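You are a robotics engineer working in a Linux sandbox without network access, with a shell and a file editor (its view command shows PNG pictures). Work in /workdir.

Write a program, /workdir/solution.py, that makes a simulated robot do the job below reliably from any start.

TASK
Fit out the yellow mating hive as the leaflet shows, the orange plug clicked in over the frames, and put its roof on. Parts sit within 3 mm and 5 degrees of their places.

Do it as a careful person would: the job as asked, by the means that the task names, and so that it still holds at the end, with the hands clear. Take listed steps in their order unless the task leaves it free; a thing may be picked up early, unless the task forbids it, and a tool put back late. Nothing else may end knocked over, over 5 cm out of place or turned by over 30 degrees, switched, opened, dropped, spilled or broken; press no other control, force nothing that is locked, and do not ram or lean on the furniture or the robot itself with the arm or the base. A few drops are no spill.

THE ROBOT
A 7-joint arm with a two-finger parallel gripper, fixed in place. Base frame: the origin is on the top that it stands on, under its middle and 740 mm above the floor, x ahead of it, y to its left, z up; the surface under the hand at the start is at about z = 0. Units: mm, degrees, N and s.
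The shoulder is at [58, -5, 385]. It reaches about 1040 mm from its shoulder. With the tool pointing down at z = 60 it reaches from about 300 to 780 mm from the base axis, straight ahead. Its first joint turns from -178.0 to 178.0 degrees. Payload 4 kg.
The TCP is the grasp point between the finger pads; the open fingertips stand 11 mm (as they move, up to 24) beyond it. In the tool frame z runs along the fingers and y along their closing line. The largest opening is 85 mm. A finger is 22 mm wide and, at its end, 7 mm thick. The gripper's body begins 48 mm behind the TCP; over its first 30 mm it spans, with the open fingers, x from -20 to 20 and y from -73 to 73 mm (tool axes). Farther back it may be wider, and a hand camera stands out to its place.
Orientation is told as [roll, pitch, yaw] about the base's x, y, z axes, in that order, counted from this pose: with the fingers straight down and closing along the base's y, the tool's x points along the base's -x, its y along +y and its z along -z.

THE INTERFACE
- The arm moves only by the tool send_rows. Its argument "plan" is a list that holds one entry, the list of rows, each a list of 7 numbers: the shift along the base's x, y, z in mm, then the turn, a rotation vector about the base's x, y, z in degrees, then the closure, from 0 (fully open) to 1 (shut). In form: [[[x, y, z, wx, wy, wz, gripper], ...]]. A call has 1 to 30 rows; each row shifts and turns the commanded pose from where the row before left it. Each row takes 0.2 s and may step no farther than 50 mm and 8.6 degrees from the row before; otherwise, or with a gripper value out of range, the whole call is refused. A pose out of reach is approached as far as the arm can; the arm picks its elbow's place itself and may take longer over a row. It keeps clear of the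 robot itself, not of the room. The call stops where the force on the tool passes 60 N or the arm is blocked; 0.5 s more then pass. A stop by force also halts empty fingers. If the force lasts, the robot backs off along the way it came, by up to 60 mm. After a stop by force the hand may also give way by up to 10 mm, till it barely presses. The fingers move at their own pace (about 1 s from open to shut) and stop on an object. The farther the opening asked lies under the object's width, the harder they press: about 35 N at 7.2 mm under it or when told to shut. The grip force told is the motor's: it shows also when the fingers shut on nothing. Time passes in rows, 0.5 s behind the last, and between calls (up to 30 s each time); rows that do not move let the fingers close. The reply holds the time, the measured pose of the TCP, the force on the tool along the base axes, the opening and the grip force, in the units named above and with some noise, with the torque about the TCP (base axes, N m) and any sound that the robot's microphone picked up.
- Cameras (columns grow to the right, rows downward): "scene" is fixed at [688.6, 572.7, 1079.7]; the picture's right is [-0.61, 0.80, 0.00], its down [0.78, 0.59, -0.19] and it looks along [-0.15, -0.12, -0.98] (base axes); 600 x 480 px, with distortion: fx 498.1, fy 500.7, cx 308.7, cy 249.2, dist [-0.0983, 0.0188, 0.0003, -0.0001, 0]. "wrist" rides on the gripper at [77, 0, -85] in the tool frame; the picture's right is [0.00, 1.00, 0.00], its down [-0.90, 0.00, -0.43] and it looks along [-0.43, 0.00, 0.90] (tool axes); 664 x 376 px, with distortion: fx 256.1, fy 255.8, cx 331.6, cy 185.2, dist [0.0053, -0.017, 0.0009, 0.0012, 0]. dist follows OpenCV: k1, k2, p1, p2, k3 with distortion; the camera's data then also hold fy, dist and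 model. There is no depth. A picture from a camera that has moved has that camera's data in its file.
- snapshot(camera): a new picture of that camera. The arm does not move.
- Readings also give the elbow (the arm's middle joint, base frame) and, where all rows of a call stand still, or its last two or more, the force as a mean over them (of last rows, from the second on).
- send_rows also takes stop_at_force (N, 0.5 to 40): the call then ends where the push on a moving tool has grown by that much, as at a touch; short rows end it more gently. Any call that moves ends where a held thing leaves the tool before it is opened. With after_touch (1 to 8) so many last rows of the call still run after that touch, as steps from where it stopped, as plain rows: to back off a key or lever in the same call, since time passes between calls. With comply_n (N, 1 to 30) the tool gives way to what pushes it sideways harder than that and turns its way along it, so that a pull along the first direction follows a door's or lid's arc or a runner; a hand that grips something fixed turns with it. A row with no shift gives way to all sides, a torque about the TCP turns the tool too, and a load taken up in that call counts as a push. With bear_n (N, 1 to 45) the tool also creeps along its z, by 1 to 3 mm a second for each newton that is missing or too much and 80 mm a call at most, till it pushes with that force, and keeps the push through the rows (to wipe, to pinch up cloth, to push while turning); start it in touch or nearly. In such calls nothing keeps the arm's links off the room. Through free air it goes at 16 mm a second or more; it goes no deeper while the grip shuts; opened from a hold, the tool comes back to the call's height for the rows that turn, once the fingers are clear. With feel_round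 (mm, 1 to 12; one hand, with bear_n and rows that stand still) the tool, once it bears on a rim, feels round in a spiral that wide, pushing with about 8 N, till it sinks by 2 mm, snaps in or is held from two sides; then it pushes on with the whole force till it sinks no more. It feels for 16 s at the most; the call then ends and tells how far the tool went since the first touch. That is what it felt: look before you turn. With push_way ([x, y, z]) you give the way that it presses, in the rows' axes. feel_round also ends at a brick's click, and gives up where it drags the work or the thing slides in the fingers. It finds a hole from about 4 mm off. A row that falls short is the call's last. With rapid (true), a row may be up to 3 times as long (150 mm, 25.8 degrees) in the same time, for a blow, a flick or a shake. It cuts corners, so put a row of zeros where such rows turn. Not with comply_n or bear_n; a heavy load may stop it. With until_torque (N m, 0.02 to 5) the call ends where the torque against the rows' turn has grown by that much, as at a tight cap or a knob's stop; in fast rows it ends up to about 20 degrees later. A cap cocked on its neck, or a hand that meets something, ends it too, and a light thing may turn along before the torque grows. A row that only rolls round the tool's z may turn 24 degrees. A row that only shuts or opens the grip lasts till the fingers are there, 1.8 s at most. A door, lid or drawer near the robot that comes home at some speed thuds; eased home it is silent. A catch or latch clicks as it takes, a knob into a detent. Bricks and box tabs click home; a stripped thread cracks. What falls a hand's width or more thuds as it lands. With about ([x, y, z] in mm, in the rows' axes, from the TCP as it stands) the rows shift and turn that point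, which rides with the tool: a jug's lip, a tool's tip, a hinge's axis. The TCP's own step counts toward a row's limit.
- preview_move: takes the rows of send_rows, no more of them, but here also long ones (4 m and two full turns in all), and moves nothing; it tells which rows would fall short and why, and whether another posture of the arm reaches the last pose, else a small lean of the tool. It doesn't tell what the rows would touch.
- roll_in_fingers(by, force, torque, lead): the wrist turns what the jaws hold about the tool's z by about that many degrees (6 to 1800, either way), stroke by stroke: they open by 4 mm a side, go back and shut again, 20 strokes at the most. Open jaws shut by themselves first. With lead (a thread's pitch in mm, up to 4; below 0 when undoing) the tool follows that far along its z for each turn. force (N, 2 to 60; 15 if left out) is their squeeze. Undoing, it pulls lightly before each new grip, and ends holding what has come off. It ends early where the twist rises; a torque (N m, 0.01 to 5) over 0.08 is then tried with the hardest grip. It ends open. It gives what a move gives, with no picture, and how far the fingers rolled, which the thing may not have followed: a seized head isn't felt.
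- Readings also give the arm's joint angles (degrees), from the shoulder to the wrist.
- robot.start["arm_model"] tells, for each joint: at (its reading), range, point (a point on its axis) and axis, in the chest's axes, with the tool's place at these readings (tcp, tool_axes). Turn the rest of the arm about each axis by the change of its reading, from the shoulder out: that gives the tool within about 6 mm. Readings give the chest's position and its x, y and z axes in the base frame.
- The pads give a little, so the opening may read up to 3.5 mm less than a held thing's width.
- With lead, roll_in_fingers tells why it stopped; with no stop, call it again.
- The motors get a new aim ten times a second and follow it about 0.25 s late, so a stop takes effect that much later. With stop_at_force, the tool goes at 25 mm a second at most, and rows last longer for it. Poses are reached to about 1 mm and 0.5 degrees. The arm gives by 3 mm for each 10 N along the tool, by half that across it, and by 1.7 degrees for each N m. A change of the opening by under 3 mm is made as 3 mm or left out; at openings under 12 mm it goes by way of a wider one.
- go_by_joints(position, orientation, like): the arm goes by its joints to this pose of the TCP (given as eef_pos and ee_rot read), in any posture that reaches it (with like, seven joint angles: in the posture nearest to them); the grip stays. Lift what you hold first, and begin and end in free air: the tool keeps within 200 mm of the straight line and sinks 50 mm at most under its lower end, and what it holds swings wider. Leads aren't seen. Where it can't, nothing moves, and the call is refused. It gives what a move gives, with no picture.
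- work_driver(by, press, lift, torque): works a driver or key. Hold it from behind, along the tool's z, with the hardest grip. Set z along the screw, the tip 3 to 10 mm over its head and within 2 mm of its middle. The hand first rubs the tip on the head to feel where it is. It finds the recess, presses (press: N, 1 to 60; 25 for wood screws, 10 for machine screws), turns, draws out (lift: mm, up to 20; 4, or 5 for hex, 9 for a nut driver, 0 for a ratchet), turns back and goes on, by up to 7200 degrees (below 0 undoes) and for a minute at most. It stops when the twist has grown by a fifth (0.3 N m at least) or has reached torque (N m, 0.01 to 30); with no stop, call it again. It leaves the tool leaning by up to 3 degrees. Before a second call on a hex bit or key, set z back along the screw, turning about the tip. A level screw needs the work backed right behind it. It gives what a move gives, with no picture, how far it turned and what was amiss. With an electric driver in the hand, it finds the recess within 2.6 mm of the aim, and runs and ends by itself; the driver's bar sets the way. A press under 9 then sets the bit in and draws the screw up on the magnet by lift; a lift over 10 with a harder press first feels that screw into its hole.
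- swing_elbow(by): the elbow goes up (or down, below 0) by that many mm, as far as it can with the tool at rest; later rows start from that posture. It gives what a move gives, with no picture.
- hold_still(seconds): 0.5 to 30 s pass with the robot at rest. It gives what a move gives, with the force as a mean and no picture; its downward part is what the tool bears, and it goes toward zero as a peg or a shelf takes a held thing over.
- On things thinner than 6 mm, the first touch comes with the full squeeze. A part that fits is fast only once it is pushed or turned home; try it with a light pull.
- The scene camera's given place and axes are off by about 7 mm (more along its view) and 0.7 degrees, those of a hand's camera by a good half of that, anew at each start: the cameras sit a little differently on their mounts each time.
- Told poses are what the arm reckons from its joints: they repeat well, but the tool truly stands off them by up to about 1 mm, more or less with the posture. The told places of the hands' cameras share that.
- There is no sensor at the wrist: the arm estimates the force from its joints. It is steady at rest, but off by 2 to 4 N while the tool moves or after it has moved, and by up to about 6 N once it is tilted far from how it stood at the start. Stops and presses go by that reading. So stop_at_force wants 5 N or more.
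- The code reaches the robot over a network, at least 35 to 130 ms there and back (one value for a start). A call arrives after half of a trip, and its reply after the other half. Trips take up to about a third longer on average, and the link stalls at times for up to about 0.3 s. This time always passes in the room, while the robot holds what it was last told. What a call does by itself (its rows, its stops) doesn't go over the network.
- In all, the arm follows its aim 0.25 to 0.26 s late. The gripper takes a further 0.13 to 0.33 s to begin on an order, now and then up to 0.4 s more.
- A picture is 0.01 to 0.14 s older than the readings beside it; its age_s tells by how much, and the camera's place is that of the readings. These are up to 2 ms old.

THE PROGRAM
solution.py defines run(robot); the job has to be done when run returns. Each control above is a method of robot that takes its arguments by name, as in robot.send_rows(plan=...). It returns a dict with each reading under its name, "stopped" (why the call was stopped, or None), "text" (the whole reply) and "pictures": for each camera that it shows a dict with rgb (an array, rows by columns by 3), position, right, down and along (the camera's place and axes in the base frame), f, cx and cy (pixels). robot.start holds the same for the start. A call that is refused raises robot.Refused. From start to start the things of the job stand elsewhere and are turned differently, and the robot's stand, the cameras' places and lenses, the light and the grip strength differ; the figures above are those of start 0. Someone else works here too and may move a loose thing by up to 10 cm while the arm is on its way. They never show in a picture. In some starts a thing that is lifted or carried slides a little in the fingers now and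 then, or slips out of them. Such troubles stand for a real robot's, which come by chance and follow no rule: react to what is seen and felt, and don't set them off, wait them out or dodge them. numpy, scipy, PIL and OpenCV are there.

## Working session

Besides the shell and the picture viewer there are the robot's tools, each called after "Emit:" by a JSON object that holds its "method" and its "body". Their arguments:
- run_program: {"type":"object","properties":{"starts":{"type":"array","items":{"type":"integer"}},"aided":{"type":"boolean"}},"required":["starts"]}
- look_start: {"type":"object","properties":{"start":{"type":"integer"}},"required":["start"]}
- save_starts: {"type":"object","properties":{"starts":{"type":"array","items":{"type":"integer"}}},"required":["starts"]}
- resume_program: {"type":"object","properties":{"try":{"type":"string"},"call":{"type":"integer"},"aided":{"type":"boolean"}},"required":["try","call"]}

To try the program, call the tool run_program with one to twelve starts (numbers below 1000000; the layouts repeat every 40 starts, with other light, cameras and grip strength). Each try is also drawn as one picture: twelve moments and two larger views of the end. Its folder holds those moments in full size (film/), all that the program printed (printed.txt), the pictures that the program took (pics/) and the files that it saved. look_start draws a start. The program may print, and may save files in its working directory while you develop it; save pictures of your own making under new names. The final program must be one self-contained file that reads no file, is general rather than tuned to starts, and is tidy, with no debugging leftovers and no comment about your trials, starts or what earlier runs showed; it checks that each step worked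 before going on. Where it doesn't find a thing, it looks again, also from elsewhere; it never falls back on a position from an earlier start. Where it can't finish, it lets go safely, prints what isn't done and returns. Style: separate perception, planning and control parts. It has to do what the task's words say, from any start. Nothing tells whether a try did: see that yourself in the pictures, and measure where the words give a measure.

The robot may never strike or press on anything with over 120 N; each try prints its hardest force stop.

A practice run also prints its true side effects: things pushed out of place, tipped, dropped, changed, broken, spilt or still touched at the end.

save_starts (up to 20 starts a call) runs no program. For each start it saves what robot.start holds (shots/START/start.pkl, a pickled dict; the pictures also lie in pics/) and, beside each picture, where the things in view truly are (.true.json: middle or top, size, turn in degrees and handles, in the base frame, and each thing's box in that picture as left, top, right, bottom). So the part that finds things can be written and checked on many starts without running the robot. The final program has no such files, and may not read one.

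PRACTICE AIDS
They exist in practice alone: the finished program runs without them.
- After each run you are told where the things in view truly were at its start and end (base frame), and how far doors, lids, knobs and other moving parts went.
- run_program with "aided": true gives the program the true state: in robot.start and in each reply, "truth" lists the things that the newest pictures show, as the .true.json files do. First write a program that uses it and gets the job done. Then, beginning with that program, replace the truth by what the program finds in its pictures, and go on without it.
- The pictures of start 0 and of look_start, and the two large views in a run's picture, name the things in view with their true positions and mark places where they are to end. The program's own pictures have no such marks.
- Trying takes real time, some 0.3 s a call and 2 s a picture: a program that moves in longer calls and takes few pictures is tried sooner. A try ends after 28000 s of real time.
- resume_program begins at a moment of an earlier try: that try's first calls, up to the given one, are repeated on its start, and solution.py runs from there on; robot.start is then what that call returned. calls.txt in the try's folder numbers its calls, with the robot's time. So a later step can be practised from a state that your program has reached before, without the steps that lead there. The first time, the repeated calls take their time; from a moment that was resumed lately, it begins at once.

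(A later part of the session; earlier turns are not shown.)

```bash
cd /workdir; cat dev/p3_vision.py
```

```text
# =============================================================================
# Perception: pictures, outlines of the models in them, search and fitting
# =============================================================================

WRIST_MOUNT = shift(76.9, 0.0, -84.1) @ turn(-19.99, -19.95, 88.38)
WOBBLE = np.array([0.3, 0.3, 0.3, 0.05, 0.05, 0.05])

# Per material: hue and its spread (degrees), least and most saturation, least and most brightness.
# Brightness counts from the table's for coloured materials, and from that of the surroundings for grey ones.
COLOURS = {
    YELLOW: (46, 8, 0.34, 1.0, 0.4, 9), PINE: (36, 9, 0.18, 0.48, 0.6, 9), LINER: (29, 8, 0.26, 0.62, 0.15, 1.6),
    BROWN: (23, 7, 0.22, 0.62, 0.2, 1.6), COMB: (35, 8, 0.44, 1.0, 0.2, 9), WHITE: (0, 999, 0.0, 0.16, 1.1, 9),
    RED: (0, 12, 0.27, 1.0, 0.3, 9), BLUE: (215, 14, 0.33, 1.0, 0.1, 9), ORANGE: (25, 8, 0.5, 1.0, 0.7, 9),
    WAX: (41, 9, 0.33, 0.8, 0.7, 9), PLY: (39, 10, 0.15, 0.44, 0.98, 9), TIN: (0, 999, 0.0, 0.2, 1.04, 9),
    GREEN: (150, 35, 0.1, 1.0, 0.0, 0.8), HOLE: (0, 999, 0.0, 1.0, 0.0, 0.85), PAPER: (0, 999, 0.0, 0.15, 1.1, 9),
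}


def ramp(value, width):
    return np.clip(0.5 + value / width, 0, 1)


def lookup(image, uv, interpolation=cv2.INTER_LINEAR):
    """Image values at an array of pixel positions with at least two leading axes."""
    flat = uv.reshape(len(uv), -1, 2).astype(np.float32)
    values = cv2.remap(image, flat, None, interpolation, borderMode=cv2.BORDER_REPLICATE)
    return values.reshape(uv.shape[:-1] + image.shape[2:])


class Camera:
    """What is known of the error in a camera's told pose, and of the colour that it gives the grey table."""

    def __init__(self, sigma):
        self.error, self.sigma, self.greys = np.zeros(6), np.array(sigma, float), []


class View:
    """One picture. `robot` lists the robot's bodies as (shape, pose); `tool` is given for the wrist camera."""

    def __init__(self, picture, camera, robot, tool=None):
        self.camera, self.robot, self.tool = camera, robot, tool
        self.told = shift(*picture["position"])
        self.told[:3, :3] = Rotation.from_matrix(np.c_[picture["right"], picture["down"], picture["along"]]).as_matrix()
        if tool is not None:
            self.told = tool @ WRIST_MOUNT
        self.wobble = np.zeros(6)
        self.focal = np.array([picture["f"], picture.get("fy", picture["f"])])
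        self.middle = np.array([picture["cx"], picture["cy"]])
        self.dist = np.array(picture.get("dist", np.zeros(5)), float)
        rgb = np.asarray(picture["rgb"], np.float32) / 255
        self.size = np.array(rgb.shape[1::-1])
        self.light = rgb ** 2
        smooth = cv2.GaussianBlur(rgb, (0, 0), 0.7)
        _, saturation, value = cv2.split(cv2.cvtColor(smooth, cv2.COLOR_RGB2HSV))
        grey = (saturation < 0.22) & (value > 0.2)
        if grey.sum() > 500:
            camera.greys.append(np.median(smooth[grey], axis=0))
        balance = np.median(camera.greys, axis=0) if camera.greys else np.full(3, 0.45)
        self.level = float(balance.max())
        gain = (balance.mean() / balance * [0.97, 1.0, 1.02]) ** 0.7
        self.hsv = cv2.split(cv2.cvtColor((smooth * gain).astype(np.float32), cv2.COLOR_RGB2HSV))
        self.maps = {}

    @property
    def pose(self):
        error = self.camera.error + self.wobble
        return self.told @ shift(*error[:3]) @ turn(*error[3:])

    def distort(self, xy):
        k1, k2, p1, p2, k3 = self.dist
        x, y = xy[..., 0], xy[..., 1]
        r = np.minimum(x * x + y * y, 3.0)
        scale = 1 + r * (k1 + r * (k2 + r * k3))
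        return np.stack([x * scale + 2 * p1 * x * y + p2 * (r + 2 * x * x),
                         y * scale + 2 * p2 * x * y + p1 * (r + 2 * y * y)], -1)

    def project(self, points):
        local = carry(inverse(self.pose), points)
        return self.distort(local[..., :2] / np.maximum(local[..., 2:], 1.0)) * self.focal + self.middle

    def rays(self, uv):
        seen = (uv - self.middle) / self.focal
        xy = seen.copy()
        for _ in range(8):
            xy += seen - self.distort(xy)
        return unit(np.concatenate([xy, np.ones_like(xy[..., :1])], -1)) @ self.pose[:3, :3].T

    def on_level(self, uv, z):
        """Where the rays of these pixels meet a horizontal plane."""
        origin, rays = self.pose[:3, 3], self.rays(np.asarray(uv, float))
        return origin + rays * (z - origin[2]) / np.minimum(rays[..., 2:], -1e-3)

    def shows(self, uv, border=4):
        return np.all((uv > border) & (uv < self.size - 1 - border), -1)

    def scale(self, point):
        """Pixels per mm at a point."""
        return self.focal[0] / max(carry(inverse(self.pose), point)[2], 40.0)

    def likeness(self, material):
        """How well each pixel's colour suits a material, from 0 to 1."""
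        if material not in self.maps:
            hue, spread, pale, vivid, dark, bright = COLOURS[material]
            h, s, v = self.hsv
            v = v / (cv2.blur(cv2.blur(v, (71, 71)), (71, 71)) + 1e-3 if material in (WHITE, TIN, PAPER) else self.level)
            likeness = (ramp(spread - np.abs((h - hue + 180) % 360 - 180), 8) * ramp(s - pale + 0.1 * (pale == 0), 0.1)
                        * ramp(vivid - s + 0.1 * (vivid == 1), 0.1) * ramp(v - dark, 0.2) * ramp(bright - v, 0.3))
            self.maps[material] = likeness.astype(np.float32)
        return self.maps[material]

    def suits(self, materials, uv):
        """The likeness of each row of pixel positions to that row's material."""
        result = np.zeros(uv.shape[:-1], np.float32)
        for material in set(materials.tolist()) & set(COLOURS):
            rows = materials == material
            result[rows] = lookup(self.likeness(material), uv[rows])
        return result

    def cast(self, bodies, rays):
        """Distance, material, face and body number of what each ray meets first."""
        origin, count = self.pose[:3, 3], len(rays)
        depth, material = np.full(count, np.inf), np.full(count, BACKGROUND)
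        face, body = np.zeros(count, int), np.full(count, -1)
        for number, (shape, pose) in enumerate(bodies):
            towards = carry(pose, shape.centre) - origin
            near = np.flatnonzero(towards @ towards - (rays @ towards) ** 2 < shape.radius ** 2)
            if len(near):
                hit = shape.cast(carry(inverse(pose), origin), rays[near] @ pose[:3, :3])
                first = hit[0] < depth[near]
                rows = near[first]
                depth[rows], material[rows], face[rows], body[rows] = hit[0][first], hit[1][first], hit[2][first], number
        return depth, material, face, body


class Outline:
    """Points on the visible edges of a shape, with the materials expected on the two sides of each."""

    def __init__(self, view, shape, pose, others, spacing=5.0, gap=1.3):
        eye = view.pose[:3, 3]
        points, along = self.edge_points(shape, carry(inverse(pose), eye), spacing / view.scale(carry(pose, shape.centre)))
        world = carry(pose, points)
        uv = view.project(world)
        tangent = view.project(world + 0.2 * along @ pose[:3, :3].T) - uv
        keep = view.shows(uv) & (np.linalg.norm(tangent, axis=1) > 0.02)
        self.framed = view.shows(uv).mean()
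        depth = np.linalg.norm(world - eye, axis=1)
        keep[keep] = view.cast([(shape, pose)], unit(world[keep] - eye))[0] > depth[keep] - 0.3
        points, uv, depth, normal = points[keep], uv[keep], depth[keep], unit(tangent[keep])[:, ::-1] * (1, -1)
        offsets = np.array([-gap, gap, -2.4 * gap, 2.4 * gap])
        rays = view.rays(uv[:, None] + offsets[:, None] * normal[:, None]).reshape(-1, 3)
        far, material, face, body = (a.reshape(-1, 4) for a in view.cast([(shape, pose)] + others, rays))
        mine = body == 0
        edge = (material[:, 0] != material[:, 1]) | (face[:, 0] != face[:, 1]) | (body[:, 0] != body[:, 1])
        edge &= mine[:, :2].any(1) & ~(mine & (material == ROBOT))[:, :2].any(1)
        hidden = ((body > 0) & (far < depth[:, None] - 0.5)).any(1)
        keep = edge & ~hidden
        self.hidden = (edge & hidden).sum()
        flip = ~mine[keep, 0]
        self.points, self.uv = points[keep], uv[keep]
        self.normal = np.where(flip[:, None], -normal[keep], normal[keep])
        self.inner = np.where(flip, material[keep, 1], material[keep, 0])
        self.outer = np.where(flip, material[keep, 0], material[keep, 1])
        self.clean = ((face[:, :2] == face[:, 2:]) & (material[:, :2] == material[:, 2:])).all(1)[keep]
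        self.border = self.inner != self.outer

    @staticmethod
    def edge_points(shape, eye, step):
        lines, points, along = [shape.edges], [], []
        for x, y, radius, z0, z1, material in shape.rods:
            angle = np.linspace(0, 2 * np.pi, max(12, int(8 * radius / step)), endpoint=False)
            for z in (z1,) if material == HOLE else (z0, z1):
                points.append(np.c_[x + radius * np.cos(angle), y + radius * np.sin(angle), 0 * angle + z])
                along.append(np.c_[-np.sin(angle), np.cos(angle), 0 * angle])
            away = np.hypot(eye[0] - x, eye[1] - y)
            if away > radius and material != HOLE:
                for a in np.arctan2(eye[1] - y, eye[0] - x) + np.array([-1, 1]) * np.arccos(radius / away):
                    lines.append([[(x + radius * np.cos(a), y + radius * np.sin(a), z) for z in (z0, z1)]])
        lines = np.concatenate(lines)
        span = lines[:, 1] - lines[:, 0]
        counts = np.round(np.linalg.norm(span, axis=1) / step + 0.1).astype(int)
        line = np.repeat(np.arange(len(lines)), counts)
        part = (np.arange(len(line)) - np.repeat(np.cumsum(counts) - counts, counts) + 0.5) / counts[line]
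        return np.vstack(points + [lines[line, 0] + part[:, None] * span[line]]), np.vstack(along + [unit(span[line])])

    def match(self, view, reach):
        """The offset along each normal to the best picture edge within reach (px), and that edge's merit."""
        steps = np.arange(-reach - 2.5, reach + 2.6, 0.5)
        uv = self.uv[:, None] + steps[:, None] * self.normal[:, None]
        across = self.normal[:, None, ::-1] * (1, -1)
        profile = sum(lookup(view.light, uv + k * across, cv2.INTER_CUBIC) for k in (-1.2, 0, 1.2)) / 3
        slope = np.linalg.norm(profile[:, 5:-3] - profile[:, 3:-5], axis=2)
        before = np.linalg.norm(profile[:, 4:-4] - profile[:, 2:-6], axis=2)
        after = np.linalg.norm(profile[:, 6:-2] - profile[:, 4:-4], axis=2)
        strength = np.minimum(slope / (profile[:, 4:-4].mean(2) + 0.15 * view.level ** 2) / 0.3, 1.5)
        own, other = view.suits(self.inner, uv), view.suits(self.outer, uv)
        colour = np.where(self.border[:, None], own[:, :-8] * (1 - 0.6 * own[:, 8:]) + 0.3 * other[:, 8:],
                          0.7 * np.minimum(own[:, :-8], own[:, 8:]))
        merit = (slope >= before) * (slope > after) * strength * (0.15 + colour)
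        best = (merit * np.exp(-(steps[4:-4] / (reach + 0.5)) ** 2)).argmax(1)
        a, b, c, merit = (values[np.arange(len(best)), best] for values in (before, slope, after, merit))
        return steps[4:-4][best] + np.clip(0.25 * (a - c) / (a - 2 * b + c - 1e-9), -0.3, 0.3), merit


def agreement(view, shape, pose, others):
    """The share of a shape's border that the picture bears out, and how many points of that border show."""
    outline = Outline(view, shape, pose, others, spacing=2.5)
    count = int(outline.border.sum())
    if count < 6:
        return 0.0, 0
    offset, merit = outline.match(view, 2.0)
    good = ramp(merit - 0.25, 0.25) * ramp(1.1 - np.abs(offset), 0.8)
    return good[outline.border].sum() / (count + 6) * min(1.0, 0.5 + outline.framed), count


def search(view, shape, poses, others, span, gap=3.0, axes=((1, 0, 0), (0, 1, 0))):
    """Slide each pose by up to `span` along two axes; the best (score, pose) of each, best first."""
    results, axes = [], np.array(axes, float)
    for pose in poses:
        scale = view.scale(carry(pose, shape.centre))
        spacing = np.clip(shape.radius * scale / 14, 2.5, 12)
        outline = Outline(view, shape, pose, others, spacing, gap)
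        rows = np.flatnonzero(outline.border)
        if len(rows) < 8:
            continue
        count = int(min(span * scale / (0.7 * gap), 20)) + 1
        grid = np.stack(np.meshgrid(*[np.linspace(-span, span, 2 * count + 1)] * 2), -1).reshape(-1, 2)
        world = carry(pose, outline.points[rows])
        motion = np.stack([view.project(world + axis) - outline.uv[rows] for axis in axes], 1)
        uv = outline.uv[rows, None] + grid @ motion
        inside, outside = (uv + side * gap * outline.normal[rows, None] for side in (-1, 1))
        inner, outer = outline.inner[rows], outline.outer[rows]
        score = view.suits(inner, inside) - 0.7 * view.suits(inner, outside)
        known = np.isin(outer, list(COLOURS))[:, None]
        score = np.where(known, (score + view.suits(outer, outside) - 0.7 * view.suits(outer, inside)) / 2, score)
        score = (score * view.shows(uv, 0)).sum(0) / (len(rows) + 0.3 * outline.hidden + 4)
        results.append((score.max(), shift(*(grid[score.argmax()] @ axes)) @ pose))
    return sorted(results, key=lambda result: -result[0])


class Unknown:
    """A pose to be fitted: it may leave `start` by steps of size `sigma` along and about the axes of `pivot`."""

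    def __init__(self, shape, start, pivot, sigma, others):
        self.shape, self.start, self.pivot, self.others = shape, start, pivot, others
        self.sigma, self.error = np.array(sigma, float), np.zeros(6)

    @property
    def pose(self):
        return self.pivot @ shift(*self.error[:3]) @ turn(*self.error[3:]) @ inverse(self.pivot) @ self.start


def fit(views, unknowns, reaches=(4, 3, 2, 1.5, 1.5), calibrate=False):
    """Move the unknown poses, and with `calibrate` the cameras too, until model edges lie on picture edges."""
    blocks = [(unknown.error, unknown.sigma) for unknown in unknowns]
    blocks += [(view.wobble, WOBBLE) for view in views if view.tool is not None]
    if calibrate:
        blocks += [(camera.error, camera.sigma) for camera in {view.camera: 0 for view in views}]
    column = {id(error): 6 * i for i, (error, _) in enumerate(blocks)}
    prior = np.concatenate([sigma for _, sigma in blocks]) ** -2.0
    for reach in reaches:
        jacobians, offsets, weights = [], [], []
        for view, unknown in itertools.product(views, unknowns):
            outline = Outline(view, unknown.shape, unknown.pose, unknown.others + view.robot,
                              np.clip(unknown.shape.radius * view.scale(unknown.pose[:3, 3]) / 20, 2.5, 6))
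            if len(outline.uv) < 6:
                continue
            offset, merit = outline.match(view, reach)
            world = carry(unknown.pose, outline.points)
            pull = np.stack([np.sum((view.project(world + 0.1 * axis) - outline.uv) * outline.normal, 1) / 0.1
                             for axis in np.eye(3)], 1)
            jacobian = np.zeros((len(world), len(prior)))
            pivot = unknown.pivot @ shift(*unknown.error[:3])
            for error, frame, sign in ((unknown.error, pivot, 1), (view.camera.error, view.pose, -1),
                                       (view.wobble, view.pose, -1)):
                if id(error) in column:
                    moment = np.radians(np.cross(world - frame[:3, 3], pull))
                    start = column[id(error)]
                    jacobian[:, start:start + 6] = sign * np.hstack([pull @ frame[:3, :3], moment @ frame[:3, :3]])
            jacobians.append(jacobian)
            offsets.append(offset)
            weights.append(np.minimum(merit / 0.4, 1) ** 2 * np.where(outline.clean, 1.0, 0.3))
        if not jacobians:
            return
        jacobian, offset, weight = np.vstack(jacobians), np.concatenate(offsets), np.concatenate(weights)
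        state, step = np.concatenate([error for error, _ in blocks]), np.zeros(len(prior))
        for tolerance in reach * np.array([0.8, 0.5, 0.35, 0.3]):
            weighted = jacobian.T * (2 * weight / (1 + ((offset - jacobian @ step) / tolerance) ** 2) ** 2)
            step = np.linalg.solve(weighted @ jacobian + np.diag(prior), weighted @ offset - prior * state)
        for i, (error, _) in enumerate(blocks):
            error += step[6 * i:6 * i + 6]
```

```bash
cd /workdir; cat dev/p4_kit.py
```

```text
# How far a pose may be off, along and about the axes: on the table, in a slot, in the fingers.
ON_TABLE = (12, 12, 0.05, 0.02, 0.02, 8)
IN_SLOT = (2, 3, 2, 2, 2, 2)
IN_HAND = (4, 0.7, 4, 0.5, 4, 0.5)
WORKSPACE = 1150


def spots(view, marks, radius, height, others, near):
    """Places on the table over which the picture shows a patch of these materials, the likeliest first."""
    centre, span = (np.zeros(2), WORKSPACE) if near is None else near
    cell = np.clip(radius / 12, 3, 8)
    steps = np.arange(-span - radius, span + radius, cell)
    x, y = np.meshgrid(centre[0] + steps, centre[1] + steps)
    points = np.stack([x, y, 0 * x + height], -1)
    uv, rays = view.project(points), points - view.pose[:3, 3]
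    cover = np.max([lookup(view.likeness(mark), uv) for mark in marks], 0)
    cover *= view.shows(uv, 0) & (unit(rays) @ view.pose[:3, 2] > 0.45)
    marked = cover > 0.1
    cover[marked] *= np.isinf(view.cast(others, unit(rays[marked]))[0])
    core, wide = (cv2.GaussianBlur(cover, (0, 0), size * radius / cell) for size in (0.45, 1.0))
    patch = core - 0.9 * wide
    peak = (patch == cv2.dilate(patch, np.ones((7, 7)))) & (patch > 0.03) & (np.hypot(x - centre[0], y - centre[1]) < span)
    return points[peak][np.argsort(-patch[peak])]


class Kit:
    """Where the things are, as far as the pictures have shown."""

    def __init__(self):
        self.bench = None
        self.hand = Thing("hand", finger_shape(85))
        self.leaflet = Thing("leaflet", LEAFLET, [PAPER], [LEAFLET_LEAN])
        self.hive = Thing("hive", HIVE, [YELLOW, LINER])
        self.rack = Thing("rack", RACK, [PINE, COMB, BROWN])
        self.rest = Thing("plug rest", REST, [BROWN], period=0)
        self.gate = Thing("gate", GATE, [RED], [turn(x=75.56), turn(x=-90)], handles=[
            handle((0, -1.5, 76), "x", 50, tilts=range(-60, 61, 5)), handle((0, -1.5, 55), "x", 50, tilts=range(-110, 111, 10)),
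            handle((0, -12, 72), "x", 26, tilts=range(-90, 91, 10))])
        self.feeder = Thing("feeder", FEEDER, [BLUE], period=180, handles=[handle((0, 0, 83), "y", 12, tilts=range(-30, 31, 5))])
        self.excluder = Thing("excluder", EXCLUDER, [WHITE], [turn(y=90)], 180, [handle((0, 0, -5), "x", 8, (0, -25, 25))])
        self.frames = [Thing(f"frame {i + 1}", FRAME, [PINE, COMB], [turn(y=90)], 180, [handle((0, 0, -5), "x", 14, (0, -25, 25))])
                       for i in range(4)]
        self.board = Thing("crown board", BOARD, [PLY], handles=[handle((0, 0, 16), "x", 12, (0, -22, 22)), handle((0, 0, 16), "y", 74)])
        self.plug = Thing("plug", PLUG, [ORANGE], [turn(y=90)], 0, [handle((0, 0, 9), "y", 28, tilts=range(-110, 111, 5))])
        self.roof = Thing("roof", ROOF, [BROWN], period=180, handles=[handle((0, 0, 53), "y", 16, (0, -18, 18, -34, 34))])
        for thing, place in zip(self.frames + [self.excluder], RACK_FRAMES + [RACK_EXCLUDER]):
            thing.carrier, thing.local = self.rack, place
        self.things = [self.hive, self.feeder, self.board, self.rack, self.roof, self.leaflet, self.gate, self.plug,
                       self.rest, self.excluder] + self.frames

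    def bodies(self, *without):
        """Shape and pose of all known things but these and what they carry."""
        return [(thing.shape, thing.pose) for thing in self.things
                if thing.known and not any(thing is other or thing.rides(other) for other in without)]

    def laden(self, thing):
        """The shape of a thing together with what it carries."""
        load = [box for other in self.things if other.carrier is thing for box in other.shape.boxes_at(other.local)]
        return Shape(thing.shape.boxes + load, thing.shape.rods) if load else thing.shape

    def find(self, view, thing, near=None):
        """Search a picture for a thing on the table, `near` (place, radius) or anywhere; its pose, or None."""
        shape, others = self.laden(thing), self.bodies(thing) + view.robot
        marked = np.isin(shape.material, thing.marks)
        low, high = shape.low[marked].min(0), shape.high[marked].max(0)
        radius, results = np.linalg.norm(np.sort(high - low)[1:]) / 2, [(0.0, 0.0, None)]
        middles = [carry(rest, (low + high) / 2) for rest in thing.rests]
        for spot in spots(view, thing.marks, radius, middles[0][2], others, near)[:8]:
            poses = [shift(*spot[:2]) @ turn(z=yaw) @ shift(*-middle[:2]) @ rest
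                     for rest, middle in zip(thing.rests, middles)
                     for yaw in np.arange(0, max(thing.period, 1) if rest[2, 2] > 0.99 else 360, np.clip(800 / shape.radius, 4, 20))]
            gap, tried = np.clip(0.06 * shape.radius * view.scale(spot), 1.3, 2.5), []
            for _, pose in search(view, shape, poses, others, 0.5 * radius + 5, gap):
                if len(tried) < 4 and all(apart(pose, other)[1] > 25 for other in tried):
                    tried.append(pose)
                    unknown = Unknown(shape, pose, shift(*carry(pose, shape.centre)), ON_TABLE, others)
                    fit([view], [unknown], (5, 4, 3, 2, 1.5))
                    share, count = agreement(view, shape, unknown.pose, others)
                    results.append((share * count ** 0.25, share, unknown.pose))
            if max(result[1] for result in results) > 0.65:
                break
        _, self.share, pose = max(results, key=lambda result: result[0])
        return pose if self.share > 0.5 else None

    def find_anywhere(self, view, thing):
        """Search the bench round the hive; whether the thing was found."""
        near = (self.hive.centre[:2], 520 if thing is self.leaflet else 700) if self.hive.known and thing is not self.hive else None
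        pose = self.find(view, thing, near)
        if pose is not None:
            thing.pose = pose
        return pose is not None

    def unknown(self, thing, sigma, pose=None):
        pose = thing.pose if pose is None else pose
        pivot = self.hand.pose @ shift(z=15) if thing.carrier is self.hand else shift(*carry(pose, thing.shape.centre))
        if thing.carrier in (self.hive, self.rack):
            pivot[:3, :3] = thing.carrier.pose[:3, :3]
        others = [(other.shape, other.pose) for other in self.things if other.known and other is not thing]
        return Unknown(thing.shape, pose, pivot, sigma, others)

    def refit(self, view, thing, sigma, pose=None):
        """Fit a thing to a picture, from where it is thought to be; (share, points, pose)."""
        unknown = self.unknown(thing, sigma, pose)
        fit([view], [unknown], (6, 4, 3, 2, 1.5) if view.tool is not None else (4, 3, 2, 1.5))
        return (*agreement(view, thing.shape, unknown.pose, unknown.others + view.robot), unknown.pose)

    def track(self, view, thing):
        """Bring the pose of a thing on the table up to date. True if seen, False if it has gone, None if out of sight."""
        share, count, pose = self.refit(view, thing, ON_TABLE)
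        if count < (25 if view.tool is None else 60):
            return None
        if share < 0.5:
            pose = self.find(view, thing, (thing.centre[:2], 150))
            if pose is None or self.share < share + 0.1:
                return None if share > 0.35 else False
        if view.tool is not None or np.linalg.norm(carry(pose, thing.shape.centre) - thing.centre) > 7 or apart(pose, thing.pose)[1] > 15:
            thing.pose = pose
        return True

    def mark_bench(self):
        """Note the stretch of the bench that the things stand on: it is sure to bear a part."""
        feet = np.vstack([carry(pose, shape.skin(20)) for shape, pose in self.bodies()] + [[(60, 0, 0)]])
        self.bench = cv2.convexHull(feet[feet[:, 2] < 12, :2].astype(np.float32))

    def on_bench(self, site, margin):
        return cv2.pointPolygonTest(self.bench, (float(site[0]), float(site[1])), True) > margin

    def loose(self):
        return [thing for thing in self.things if thing.carrier is None]

    def update(self, view):
        """Look for all things on the table in a picture of the whole bench."""
        for thing in self.loose():
            if not thing.known or self.track(view, thing) is False:
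                self.find_anywhere(view, thing)

    def calibrate(self, views, things):
        """Fit the cameras' errors together with the poses of things that these pictures show."""
        unknowns = [self.unknown(thing, ON_TABLE) for thing in things]
        fit(views, unknowns, (8, 6, 4, 3, 2, 1.5), calibrate=True)
        for thing, unknown in zip(things, unknowns):
            thing.pose = unknown.pose

    def gauge(self, view, part):
        """Measure a held part and the hive in one picture, so that errors of the camera cancel; whether the part shows."""
        share, _, pose = self.refit(view, part, IN_HAND)
        if share < 0.55:
            pinch, tool = self.hand.pose @ shift(z=15), self.hand.pose
            turned = [pinch @ turn(y=angle) @ inverse(pinch) @ part.pose for angle in range(-60, 61, 4)]
            guesses = search(view, part.shape, turned, self.bodies(part) + view.robot, 24, 3.0, tool[:3, [0, 2]].T)
            tries = [self.refit(view, part, IN_HAND, guess) for _, guess in guesses[:5]]
            share, _, pose = max(tries + [(share, 0, pose)], key=lambda result: result[0])
        self.share = share
        if share < 0.35:
            return False
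        part.pose = pose
        if self.track(view, self.hive):
            unknowns = [self.unknown(part, IN_HAND), self.unknown(self.hive, (1.5, 1.5, 0.05, 0.02, 0.02, 0.6))]
            fit([view], unknowns, (2, 1.5, 1.5))
            part.pose, self.hive.pose = (unknown.pose for unknown in unknowns)
        return True
```

```bash
cd /workdir; cat dev/p5_planning.py
```

```text
# =============================================================================
# Planning: the arm's kinematics, clearances, routes and grips
# =============================================================================

class Kinematics:
    """The arm as a chain of turning joints, stored for the upright posture in which all joints read zero."""

    def __init__(self, model, chest):
        self.low, self.high = np.array(model["range"], float).T
        self.points, self.axes = np.array(model["point"]) + chest, unit(np.array(model["axis"], float))
        self.tool = shift(*(np.array(model["tcp"]) + chest))
        self.tool[:3, :3] = Rotation.from_matrix(np.transpose(model["tool_axes"])).as_matrix()
        self.tool, self.points, self.axes = (a[0] for a in self.forward(-np.array([model["at"]])))
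        self.shoulder = np.r_[self.points[0, :2], self.points[1, 2]]
        self.upper, self.fore, self.hand = np.diff([self.shoulder[2], self.points[3, 2], self.points[5, 2], self.tool[2, 3]])
        self.reach = self.upper + self.fore - 7

    def forward(self, postures):
        """Tool poses, and the points and axes of the joints, for an array of postures."""
        angle = np.radians(postures)[:, :, None, None]
        frame, points, axes = np.tile(np.eye(4), (len(postures), 1, 1)), [], []
        for i, (point, axis) in enumerate(zip(self.points, self.axes)):
            points.append(frame[:, :3, :3] @ point + frame[:, :3, 3])
            axes.append(frame[:, :3, :3] @ axis)
            cross = np.cross(np.eye(3), axis)
            frame[:, :3, :3] = frame[:, :3, :3] @ (np.eye(3) + np.sin(angle[:, i]) * cross + (1 - np.cos(angle[:, i])) * cross @ cross)
            frame[:, :3, 3] = points[-1] - frame[:, :3, :3] @ point
        return frame @ self.tool, np.stack(points, 1), np.stack(axes, 1)

    def approach(self, postures, pose, rounds):
        """The postures after least joint motion towards a tool pose, and whether they got there."""
        for _ in range(rounds):
            tool, points, axes = self.forward(postures)
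            jacobian = np.concatenate([np.cross(axes, tool[:, None, :3, 3] - points) / 300, axes], 2)
            twist = np.cross(tool[:, :3, :3], pose[:3, :3], axisa=1, axisb=0).sum(1) / 2
            error = np.hstack([(pose[:3, 3] - tool[:, :3, 3]) / 300, twist])[..., None]
            step = jacobian @ np.linalg.solve(jacobian.transpose(0, 2, 1) @ jacobian + 1e-4 * np.eye(6), error)
            postures = postures + np.degrees(step[..., 0])
        return postures, np.linalg.norm(error, axis=(1, 2)) < 0.01

    def wrist(self, pose):
        return pose[..., :3, 3] - self.hand * pose[..., :3, 2] - self.shoulder

    def slack(self, pose):
        """How far the wrist is inside the shell in which it works well."""
        wrist = self.wrist(pose)
        span = np.linalg.norm(wrist, axis=-1)
        return np.min([self.reach - span, span - 260, np.linalg.norm(wrist[..., :2], axis=-1) - 150], 0)

    def postures(self, pose):
        """Postures with the elbow more or less up that reach a tool pose."""
        if self.slack(pose) < 0:
            return np.zeros((0, 7))
        wrist = self.wrist(pose)
        span, way = np.linalg.norm(wrist), unit(wrist)
        up, swing = unit(UP - way[2] * way), np.radians(np.arange(-60, 61, 15))[:, None]
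        cosine = (self.upper ** 2 + span ** 2 - self.fore ** 2) / (2 * self.upper * span)
        upper = cosine * way + np.sqrt(1 - cosine ** 2) * (np.cos(swing) * up + np.sin(swing) * np.cross(way, up))
        fore = (wrist - self.upper * upper) / self.fore
        hinge = unit(np.cross(upper, fore))
        upper_axes, fore_axes = (np.stack([np.cross(hinge, link), hinge, link], 2) for link in (upper, fore))
        with warnings.catch_warnings():
            warnings.simplefilter("ignore")
            first = Rotation.from_matrix(upper_axes).as_euler("ZYZ", degrees=True) * (1, 1, -1)
            bend = fore_axes.transpose(0, 2, 1) @ pose[:3, :3] @ self.tool[:3, :3].T
            last = Rotation.from_matrix(bend).as_euler("ZYZ", degrees=True) * (-1, 1, -1)
        elbow = np.degrees(np.arccos(np.sum(upper * fore, 1)))[:, None]
        postures = np.vstack([np.hstack([first, elbow, c]) for c in (last, last * (1, -1, 1) + (180, 0, 180))])
        postures, reached = self.approach(postures, pose, 4)
        postures = (postures + 180) % 360 - 180
        return postures[reached & (self.margin(postures) > 0)]

    def margin(self, postures):
        """Degrees to spare before a joint comes too near its limit."""
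        return np.minimum(postures - self.low, self.high - postures).min(-1) - 5

    def follow(self, postures, poses):
        """How postures change along a path of tool poses, as (paths, sound); the arm moves its joints least."""
        paths, sound = [postures], np.ones(len(postures), bool)
        for pose in poses:
            postures, reached = self.approach(postures, pose, 3)
            allowed = np.minimum(self.margin(paths[0]) - 0.5, 0)
            sound &= reached & (self.margin(postures) > allowed) & (np.abs(postures - paths[-1]).max(1) < 25)
            paths.append(postures)
            if not sound.any():
                break
        return np.stack(paths, 1), sound

    def strain(self, paths):
        """A cost for paths of postures that come near limits or swing the elbow far aside."""
        return (np.maximum(25 - self.margin(paths), 0) ** 2 / 150 + (paths[..., 2] / 60) ** 2).max(-1)

    def links(self, postures):
        """Points along the middle of the arm, from the upper arm to the hand."""
        tool, points, _ = self.forward(postures)
        knots = [(points[:, 1] + points[:, 3]) / 2, points[:, 3], points[:, 5], tool[:, :3, 3] - 190 * tool[:, :3, 2]]
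        return np.vstack([a + (b - a) * part for a, b in zip(knots, knots[1:]) for part in np.linspace(0, 1, 7)])

    def bodies(self, posture):
        """The links as rods."""
        tool, points, _ = (a[0] for a in self.forward(np.array([posture])))
        knots, result = [points[1], points[3], points[5], tool[:3, 3] - 150 * tool[:3, 2]], []
        for a, b in zip(knots, knots[1:]):
            way = unit(b - a)
            pose = shift(*a) @ turn(*unit(np.cross(UP, way)) * np.degrees(np.arccos(way[2])))
            result.append((Shape(rods=[(0, 0, 52, -45, np.linalg.norm(b - a) + 20, ROBOT)]), pose))
        return result


def clearance(points, bodies, enough):
    """The least distance from the points to the table and the bodies, counted up to `enough`."""
    least = min(points[:, 2].min(), enough)
    low, high = points.min(0), points.max(0)
    for shape, pose in bodies:
        centre = carry(pose, shape.centre)
        if np.linalg.norm(centre - np.clip(centre, low, high)) < shape.radius + least:
            local = carry(inverse(pose), points)
            local = local[np.all(np.abs(local - shape.centre) < shape.half + max(least, 0), axis=1)]
            if len(local):
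                least = min(least, shape.distance(local).min())
    return least


def hand_clearance(tool, opening, bodies, enough=8.0):
    """The clearance of the hand; the palm, which is known less well, needs 4 mm more than the fingers."""
    fingers = clearance(carry(tool, finger_shape(round(opening)).skin(4)), bodies, enough)
    if fingers < 0:
        return fingers
    return min(fingers, clearance(carry(tool, palm_shape(round(opening)).skin(12)), bodies, enough + 4) - 4)


def raised(pose, height):
    return shift(z=height) @ pose


def line(a, b, stride=40.0):
    """Poses on the straight way from a to b, no farther apart than a row may go."""
    distance, angle = apart(a, b)
    return between(a, b, int(max(distance / stride, angle / (stride / 5.5))) + 1)


def through(poses, stride=40.0):
    return [pose for a, b in zip(poses, poses[1:]) for pose in line(a, b, stride)]


class Router:
    """Finds ways for the hand, and for what it holds, among the things."""

    def __init__(self, kinematics, bodies, opening, load=None):
        self.arm, self.bodies = kinematics, bodies + [(STAND, np.eye(4))]
        parts = [finger_shape(round(opening)).skin(12), palm_shape(round(opening)).skin(25)]
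        self.points = np.vstack(parts + ([] if load is None else [carry(load[1], load[0].skin(15))]))

    def free(self, poses, enough=25.0):
        return min(clearance(carry(pose, self.points), self.bodies, enough) for pose in poses)

    def arm_free(self, path):
        return clearance(self.arm.links(path), self.bodies[:-1], 70.0) > 62

    def aloft(self, pose, level):
        """The pose raised till hand and load are above a level, and drawn back within easy reach."""
        lift = max(level - carry(pose, self.points)[:, 2].min(), 0)
        wrist = self.arm.wrist(raised(pose, lift))
        radius = np.hypot(*wrist[:2])
        limit = np.sqrt(max(min(self.arm.reach, np.linalg.norm(self.arm.wrist(pose)) + 25) ** 2 - wrist[2] ** 2, 9e4))
        return shift(*(wrist[:2] * (min(radius, limit) / radius - 1)), lift) @ pose

    def sweep(self, a, b, extra_turn):
        """Poses from a to b with the wrist circling the shoulder, and the hand turning about the vertical."""
        x, y, z, w = Rotation.from_matrix(b[:3, :3] @ a[:3, :3].T).as_quat()
        spin = (np.degrees(2 * np.arctan2(z, w)) + 180) % 360 - 180
        spin -= 360 * np.sign(spin) * extra_turn
        lean = rotvec(turn(z=-spin) @ b @ inverse(a))
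        start, end = (np.array([np.hypot(*self.arm.wrist(pose)[:2]), heading(self.arm.wrist(pose)), pose[2, 3]]) for pose in (a, b))
        way = end - start
        angle = np.hypot(spin, np.linalg.norm(lean))
        count = int(max((np.hypot(way[0], way[2]) + 10 * abs(way[1]) + 3 * np.linalg.norm(lean)) / 42, angle / 7.5)) + 1
        poses = [a]
        for part in np.arange(1, count + 1) / count:
            radius, bearing, height = start + way * part
            pose = turn(z=spin * part) @ turn(*lean * part) @ a
            pose[:3, 3] = self.arm.shoulder + carry(turn(z=bearing), (radius, 0, 0)) + self.arm.hand * pose[:3, 2]
            pose[2, 3] = height
            poses.append(pose)
        return through(poses, 47.0)

    def ways(self, start, end):
        """Free ways between two poses, the shortest first; each is a list of legs."""
        ends = [self.free([start]), self.free([end])]
        for level, extra_turn in itertools.product((0, 165, 220, 310), (0, 1)):
            a, b = self.aloft(start, level), self.aloft(end, level)
            legs = [line(start, a), self.sweep(a, b, extra_turn), line(b, end)]
            if self.free(legs[1]) > (20 if apart(a, b)[0] > 100 else min(20, min(ends) - 2)) \
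                    and all(self.free(leg) > min(15, room - 2) for leg, room in zip(legs[::2], ends)):
                yield legs

    def route(self, postures, start, end, onward=()):
        """The best (strain, legs, first posture) by which one of the postures gets to `end` and on from there."""
        options = []
        for legs in itertools.islice(self.ways(start, end), 6):
            poses = sum(legs, []) + through([end, *onward])
            paths, sound = self.arm.follow(postures, poses)
            for path in sorted(paths[sound], key=self.arm.strain)[:3]:
                if self.arm_free(path):
                    options.append((self.arm.strain(path) + len(poses) / 40, legs, path[0]))
                    break
            if options and options[-1][0] < 2.5:
                break
        return min(options, key=lambda option: option[0], default=None)

    def hub(self, pose):
        """A pose high over the bench, near the given one, at which the arm may change its posture."""
        pose = self.aloft(pose, 340)
        wrist = self.arm.wrist(pose)
        radius = np.hypot(*wrist[:2])
        return shift(*(wrist[:2] * (np.clip(radius, 330, 520) / radius - 1))) @ pose


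class Grip:
    """A way to hold a thing: the tool's pose in the thing's frame, and how poor the hold is."""

    PAD = np.stack(np.meshgrid(np.arange(-10, 11, 2.0), [0.0], -np.arange(1, 36, 2.0)), -1).reshape(-1, 3)

    def __init__(self, shape, tip, width):
        self.width, self.tool = width, tip @ shift(z=-fingertip(width))
        inner, outer = (carry(tip, self.PAD + (0, width / 2 + offset, 0)) for offset in (-0.5, 1.0))
        self.contact = inner[(shape.distance(inner) < 0) & (shape.distance(outer) > 0)]
        self.cost = 7 / np.sqrt(len(self.contact)) if len(self.contact) > 3 else np.inf

    def lever(self, shape, pose):
        """The horizontal distance of the thing's middle from the pinch, across the closing line."""
        arm = pose[:3, :3] @ (shape.centre - self.contact.mean(0))
        return abs(np.cross(arm, UP) @ (pose @ self.tool)[:3, 1])


def grips_of(thing):
    """All grips in which the hand does not touch the thing but with its pads."""
    if not hasattr(thing, "grips"):
        thing.grips = []
        for frame, width, slides, tilts in thing.handles:
            for slide, tilt, side, bite in itertools.product(slides, tilts, (0, 180), (12, 8, 5, 2, -1, -4)):
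                grip = Grip(thing.shape, frame @ shift(x=slide) @ turn(y=tilt) @ turn(z=side) @ shift(z=bite), width)
                aside = shift(z=1000)
                if grip.cost < 4 and hand_clearance(aside @ grip.tool, width + 4, [(thing.shape, aside)], 2.0) > 1.2:
                    thing.grips.append(grip)
    return thing.grips


HOVER = 70.0
Place = collections.namedtuple("Place", "pose entry cost", defaults=[0.0])
Plan = collections.namedtuple("Plan", "cost grip start place opening release onward")


class Planner:
    """Chooses how to take a thing so that it can be brought to one of several places."""

    def __init__(self, kinematics, kit):
        self.arm, self.kit = kinematics, kit

    def room(self, tool, width, margins, bodies):
        """The best (cost, opening) with which the hand can come straight down to a tool pose, or leave it."""
        best = np.inf, None
        for margin in margins:
            opening = min(width + 2 * margin, 85)
            least = hand_clearance(tool, opening, bodies)
            for height, gap in ((0, width), (12, opening), (30, opening), (HOVER, opening)):
                least = least if least < 0.8 else min(least, hand_clearance(raised(tool, height), gap, bodies))
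            if least >= 0.8 and 2 / least + 1.5 / margin < best[0]:
                best = 2 / least + 1.5 / margin, opening
            if least > 5:
                break
        return best

    def ease(self, tools, height):
        """A cost for how near the limits of reach a vertical stroke above each tool pose lies."""
        slack = np.minimum(self.arm.slack(tools), self.arm.slack(raised(tools, height)))
        cost = 6 / (np.abs(slack) + 6) + 0.8 * (1 + tools[..., 2, 2])
        return np.where((slack < 0) | (tools[..., 2, 2] > -0.3), np.inf, cost)

    def stroke(self, tool, height, router):
        """The postures in which the arm can go down to a tool pose from above, and up again."""
        top = raised(tool, height)
        paths, sound = self.arm.follow(self.arm.postures(top), through([top, tool, top]))
        return np.array([path[0] for path in paths[sound] if router.arm_free(path)]).reshape(-1, 7)

    def plan(self, thing, start, places, grips=None):
        """The best plan to bring a thing from a pose to one of the places, or None."""
        bodies, grips = self.kit.bodies(thing) + [(STAND, np.eye(4))], grips or grips_of(thing)
        tools = np.array([grip.tool for grip in grips])
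        costs = np.array([self.ease(place.pose @ tools, place.entry) + place.cost for place in places])
        costs += self.ease(start @ tools, HOVER) + [grip.cost + grip.lever(thing.shape, places[0].pose) / 15 for grip in grips]
        rooms, plans = {}, []
        for index, number in zip(*np.unravel_index(np.argsort(costs, axis=None), costs.shape)):
            cost, grip, place = costs[index, number], grips[number], places[index]
            best = min((plan.cost for plan in plans), default=np.inf)
            if cost + 1.0 >= best or len(plans) > 12:
                break
            if number not in rooms:
                rooms[number] = self.room(start @ grip.tool, grip.width, (9, 6, 4, 2.5), bodies)
            taking, opening = rooms[number]
            if cost + taking < best:
                leaving, release = self.room(place.pose @ grip.tool, grip.width, (6, 4, 2.5), bodies)
                if cost + taking + leaving < best:
                    strain, onward = self.carrying(thing, grip, start, place, bodies[:-1])
                    if strain < np.inf:
                        plans.append(Plan(cost + taking + leaving + strain, grip, start, place, opening, release, onward))
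        return min(plans, key=lambda plan: plan.cost, default=None)

    def carrying(self, thing, grip, start, place, bodies):
        """A cost for the arm's postures from the pick to the place, and the way if it needs no change of posture."""
        router = Router(self.arm, bodies, grip.width, (thing.shape, inverse(grip.tool)))
        pick, put = start @ grip.tool, place.pose @ grip.tool
        postures = self.stroke(pick, HOVER, router)
        if not len(postures) or not len(self.stroke(put, place.entry, router)):
            return np.inf, []
        route = router.route(postures, raised(pick, HOVER), raised(put, place.entry), [put])
        return (2.0, []) if route is None else (min(route[0] / 4, 2.0), sum(route[1], []) + [put])

    def usable(self, thing, places, margins):
        """A spread of the grips that have room at one of the places, and the cost of each there."""
        bodies, found = self.kit.bodies(thing) + [(STAND, np.eye(4))], {}
        for grip in sorted(grips_of(thing), key=lambda grip: grip.cost + grip.lever(thing.shape, places[0].pose) / 15):
            kind = tuple(np.round(grip.tool[:3, :3], 2).flat)
            costs = [self.ease(place.pose @ grip.tool, place.entry) + place.cost for place in places]
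            for index in np.argsort(costs)[:5]:
                if kind not in found and costs[index] < np.inf:
                    room = self.room(places[index].pose @ grip.tool, grip.width, margins, bodies)[0]
                    if room < np.inf:
                        found[kind] = grip, grip.cost + costs[index] + room
        return [grip for grip, _ in found.values()], np.array([cost for _, cost in found.values()])

    def stage(self, thing, start, places):
        """A plan that lays a thing down on the table where it can be taken to one of the places, or None."""
        sides = [self.usable(thing, [Place(start, HOVER)], (6, 2.5)), self.usable(thing, places, (4, 2.5))]
        if not all(grips for grips, _ in sides):
            return None
        bodies, here, skin = self.kit.bodies(thing) + [(STAND, np.eye(4))], carry(start, thing.shape.centre), thing.shape.skin(20)
        steps = np.arange(-520, 521, 40)
        sites = [here[:2] + step for step in itertools.product(steps, steps) if self.kit.on_bench(here[:2] + step, 0.5 * thing.shape.radius + 10)]
        poses = np.array([shift(*site) @ turn(z=yaw) @ shift(*-carry(rest, thing.shape.centre)[:2]) @ rest
                          for rest in thing.rests for site in sites for yaw in range(0, 360, 20)])
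        costs = np.linalg.norm(poses[:, :2, 3] - start[:2, 3], axis=1) / 500 + np.linalg.norm(rotvec(poses @ inverse(start)), axis=1) / 300
        for grips, cost in sides:
            costs += np.sort(self.ease(poses[:, None] @ np.array([grip.tool for grip in grips]), HOVER) + cost, axis=1)[:, :3].mean(1)
        plans, tried = [], []
        for index in np.argsort(costs)[:np.isfinite(costs).sum()]:
            pose = poses[index]
            if clearance(carry(raised(pose, 30), skin) * (1, 1, 0.5) + 20 * UP, bodies, 25.0) < 22 \
                    or any(np.less(apart(pose, other), (50, 30)).all() for other in tried):
                continue
            tried.append(pose)
            second = self.plan(thing, pose, places, sides[1][0])
            first = second and self.plan(thing, start, [Place(pose, 30)], sides[0][0])
            if first:
                plans.append(first._replace(cost=first.cost + second.cost))
            if len(plans) >= 5 or len(tried) > 150:
                break
        return min(plans, key=lambda plan: plan.cost, default=None)

    def vantages(self, target, distance, pose, avoid=()):
        """Tool poses from which the wrist camera sees a point; those near the given pose come first."""
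        bodies, options = self.kit.bodies(), []
        for yaw, tilt in itertools.product(range(0, 360, 20), (-15, 0, 15, 30, 45, 60)):
            tool = turn(z=yaw) @ turn(y=tilt) @ TOOL_DOWN
            sight = tool[:3, :3] @ unit(np.array([-0.25, 0, 1]))
            tool[:3, 3] = target - distance * sight - tool[:3, :3] @ WRIST_MOUNT[:3, 3]
            if self.arm.slack(tool) > 5 and all(apart(tool, other)[1] > 55 for other in avoid):
                beam = target - np.linspace(0.3, 1, 20)[:, None] * distance * sight
                cost = apart(tool, pose)[1] / 150 + 3 * (1 + sight[2]) + 20 / self.arm.slack(tool) + (clearance(beam, bodies, 25.0) < 20) * 2
                options.append((cost, tool))
        return [tool for _, tool in sorted(options, key=lambda option: option[0]) if hand_clearance(tool, 85, bodies, 30.0) >= 25]
```

```bash
cd /workdir; cat dev/p6_control.py; cat dev/tv.py; cat dev/par.sh
```

```text
# =============================================================================
# Control: moving the arm, working the fingers, taking pictures
# =============================================================================

class Trouble(Exception):
    """A step has not gone as planned."""


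class Control:
    """The robot, commanded by poses. Every move starts from the measured pose, so errors do not add up."""

    def __init__(self, robot):
        self.robot, self.reading = robot, robot.start
        self.arm = Kinematics(robot.start["arm_model"], np.array(robot.start["chest position"]))
        self.cameras = {"wrist": Camera([3, 3, 3, 0.4, 0.4, 0.4]), "scene": Camera([8, 8, 12, 0.7, 0.7, 0.7])}
        self.closure = float(np.clip(1 - self.opening / 85, 0, 1))

    @property
    def pose(self):
        return pose_of_reading(self.reading)

    @property
    def posture(self):
        return np.array(self.reading["joint angles"], float)

    @property
    def opening(self):
        return self.reading["gripper_width"]

    def send(self, steps, **options):
        rows = [[float(value) for value in step] + [self.closure] for step in steps]
        self.reading = self.robot.send_rows(plan=[rows], **options)
        return self.reading["stopped"]

    def feel(self, poses, **options):
        """Move through the poses; why the move was stopped, or None."""
        poses = through([self.pose] + list(poses), 47.0)
        for first in range(0, len(poses), 29):
            path = through([self.pose] + poses[first:first + 29], 47.2)[:30]
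            stop = self.send([difference(b, a) for a, b in zip([self.pose] + path, path)], **options)
            if stop:
                return stop
        return None

    def move(self, poses):
        stop = self.feel(poses)
        if stop or apart(self.pose, poses[-1])[0] > 12:
            raise Trouble(f"the arm did not get through ({stop})")

    def settle(self, pose, stride=20.0):
        """Move straight to a pose, and correct what is missing."""
        self.move(line(self.pose, pose, stride))
        for _ in range(2):
            if np.greater(apart(self.pose, pose), (0.3, 0.15)).any():
                self.move([pose])

    def swing(self, pose, posture):
        """Go by the joints to a pose in free air."""
        try:
            self.reading = self.robot.go_by_joints(position=pose[:3, 3].tolist(), like=posture.tolist(),
                                                   orientation=angles_of_pose(pose).tolist())
        except self.robot.Refused as refusal:
            raise Trouble(f"the arm cannot change its posture ({refusal})")

    def set_opening(self, opening):
        self.closure = float(np.clip(1 - opening / 85, 0, 1))
        self.send([np.zeros(6)])

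    def look(self, name):
        self.send([np.zeros(6)])
        return self.view(name, self.robot.snapshot(camera=name)["pictures"][name])

    def view(self, name, picture):
        tool, opening = self.pose, round(min(self.opening, 85))
        if name == "wrist":
            axes = np.c_[picture["right"], picture["down"], picture["along"]]
            tool[:3, :3] = Rotation.from_matrix(axes @ WRIST_MOUNT[:3, :3].T).as_matrix()
            return View(picture, self.cameras[name], [(finger_shape(opening), tool), (knuckle_shape(opening), tool)], tool)
        robot = [(finger_shape(opening), tool), (palm_shape(opening), tool), (STAND, np.eye(4))]
        return View(picture, self.cameras[name], robot + self.arm.bodies(self.posture))
import pickle,json,time,sys,glob
from core import *
import meas
np.set_printoptions(precision=2,suppress=True,linewidth=170)
def hand(tool,w): return [(finger_shape(round(w)),tool),(palm_shape(round(w)),tool)]
def xview(run,name,cam,camname='wrist'):
    p=meas.load(run,name,camname); r=pickle.load(open(f'/workdir/runs/{run}/x_{name}.pkl','rb')); w=r.get('gripper_width',85)
    v=View(p,cam,hand(p['tool'],w)[:1],p['tool'] if camname=='wrist' else None); v.rgb=p['rgb']; v.name=p['name']; v.p=p; v.w=w
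    return v
GATE_LYING=shift(z=2.9)@turn(x=75.56)
def true_things(th):
    out=[]
    for t in th:
        n=t['name'].split()[-1]; c=t['centre']; Z=turn(z=t['yaw']); P=shift(*c)@Z
        if n=='hive': out.append((n,HIVE,P@shift(0,15,-57)))
        if n=='frame': out.append((n,FRAME,P@shift(z=43)))
        if n=='excluder': out+= [(n,EXCLUDER,P@shift(z=47.3)),('rack',RACK,P@shift(-98,0,-c[2]))]
        if n=='gate': out.append((n,GATE,shift(c[0],c[1],3.5)@Z@turn(x=75.56)@shift(0,9.5,-40)))
        if n=='feeder': out.append((n,FEEDER,P@shift(z=-45)))
        if n=='board': out.append((n,BOARD,P@shift(z=-c[2])))
        if n=='roof': out.append((n,ROOF,P@shift(z=-31)))
        if n=='plug': out.append((n,PLUG,P@turn(y=90)@shift(z=1.5)))
        if n=='rest': out.append((n,REST,P@shift(z=-12)))
        if n=='leaflet': out.append((n,LEAFLET,P@shift(0,-103,-133)@LEAFLET_LEAN))
    return out
def draw(v,bodies,others=(),s=2,rgb=None):
    im=cv2.resize((v.rgb if rgb is None else rgb)[:,:,::-1],None,fx=s,fy=s,interpolation=cv2.INTER_CUBIC)
    for i,(sh,P) in enumerate(bodies):
        o=Outline(v,sh,P,[b for j,b in enumerate(bodies) if j!=i]+list(others)+v.robot,spacing=8/s)
        if not len(o.uv): continue
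        d,m=o.match(v,2.)
        for uv,dd,mm in zip(o.uv,d,m):
            cv2.circle(im,tuple(int(a) for a in np.round((uv+.5)*s-.5)),1,(255,0,255) if mm<.1 else (0,255,0) if abs(dd)<.6 else (0,0,255),-1)
    return im
def wire(v,bodies,im,s,col=(0,255,255)):
    for sh,P in bodies:
        pts,_=Outline.edge_points(sh,carry(inverse(P),v.pose[:3,3]),1.0)
        for uv in v.project(carry(P,pts)):
            a,b=np.round((uv+.5)*s-.5).astype(int)
            if 0<=a<im.shape[1] and 0<=b<im.shape[0]: im[b,a]=col
    return im
A,B=meas.A,meas.B
def shot(i,camname='scene'):
    r=pickle.load(open(f'/workdir/shots/{i}/start.pkl','rb')); p=r['pictures'][camname]; tool=pose_of_reading(r)
    cam=Camera([7,7,10,.7,.7,.7] if camname=='scene' else [3,3,3,.4,.4,.4])
    v=View(p,cam,hand(tool,85) if camname=='scene' else hand(tool,85)[:1],tool if camname=='wrist' else None); v.rgb=p['rgb']; v.r=r
    return v,true_things(json.load(open(f'/workdir/shots/{i}/pics/000_{camname}.true.json'))['things'])
def true_kit(i):
    r=pickle.load(open(f'/workdir/shots/{i}/start.pkl','rb')); K=Kinematics(r['arm_model'],np.array(r['chest position']))
    th={}
    for c in ('wrist','scene'):
        for n,s,P in true_things(json.load(open(f'/workdir/shots/{i}/pics/000_{c}.true.json'))['things']): th[n]=P
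    k=Kit()
    if 'leaflet' not in th:
        v,_=shot(i); k.hive.pose=th['hive']; th['leaflet']=k.find(v,k.leaflet,(k.hive.centre[:2],520))
    for t in k.things[:9]:
        n=t.name.split()[-1]
        if n in th: t.pose=th[n]
    if k.plug.known:
        P=k.plug.pose; k.plug.pose=P
    return k,K,r
def places(k,t,j=0):
    H=k.hive.pose
    if t is k.gate: return [Place(H@shift(GATE_X,-74.35,GUIDE_TOP-d)@turn(x=np.degrees(.8/d)),d+12,12/d) for d in (22,17,13,10,7)]
    if t is k.plug: return [Place(H@shift(HOLE_X,0,LEDGE+5)@turn(z=a),30) for a in range(0,360,30)]
    loc,e={k.feeder:(shift(FEEDER_X,0,FLOOR),116),k.excluder:(shift(EXCLUDER_X,0,LEDGE),114),k.board:(shift(z=LEDGE),25),k.roof:(shift(z=98),45)}.get(t,(shift(FRAME_X[j],0,LEDGE),105))
    return [Place(H@loc@turn(z=a),e) for a in range(0,360,t.period)]
#!/bin/bash
export OMP_NUM_THREADS=1 OPENBLAS_NUM_THREADS=1; (python $1 $(seq 0 2 39) > /tmp/a.txt 2>&1 & python $1 $(seq 1 2 39) > /tmp/b.txt 2>&1; wait); sort -s -n -k1,1 /tmp/a.txt /tmp/b.txt
```

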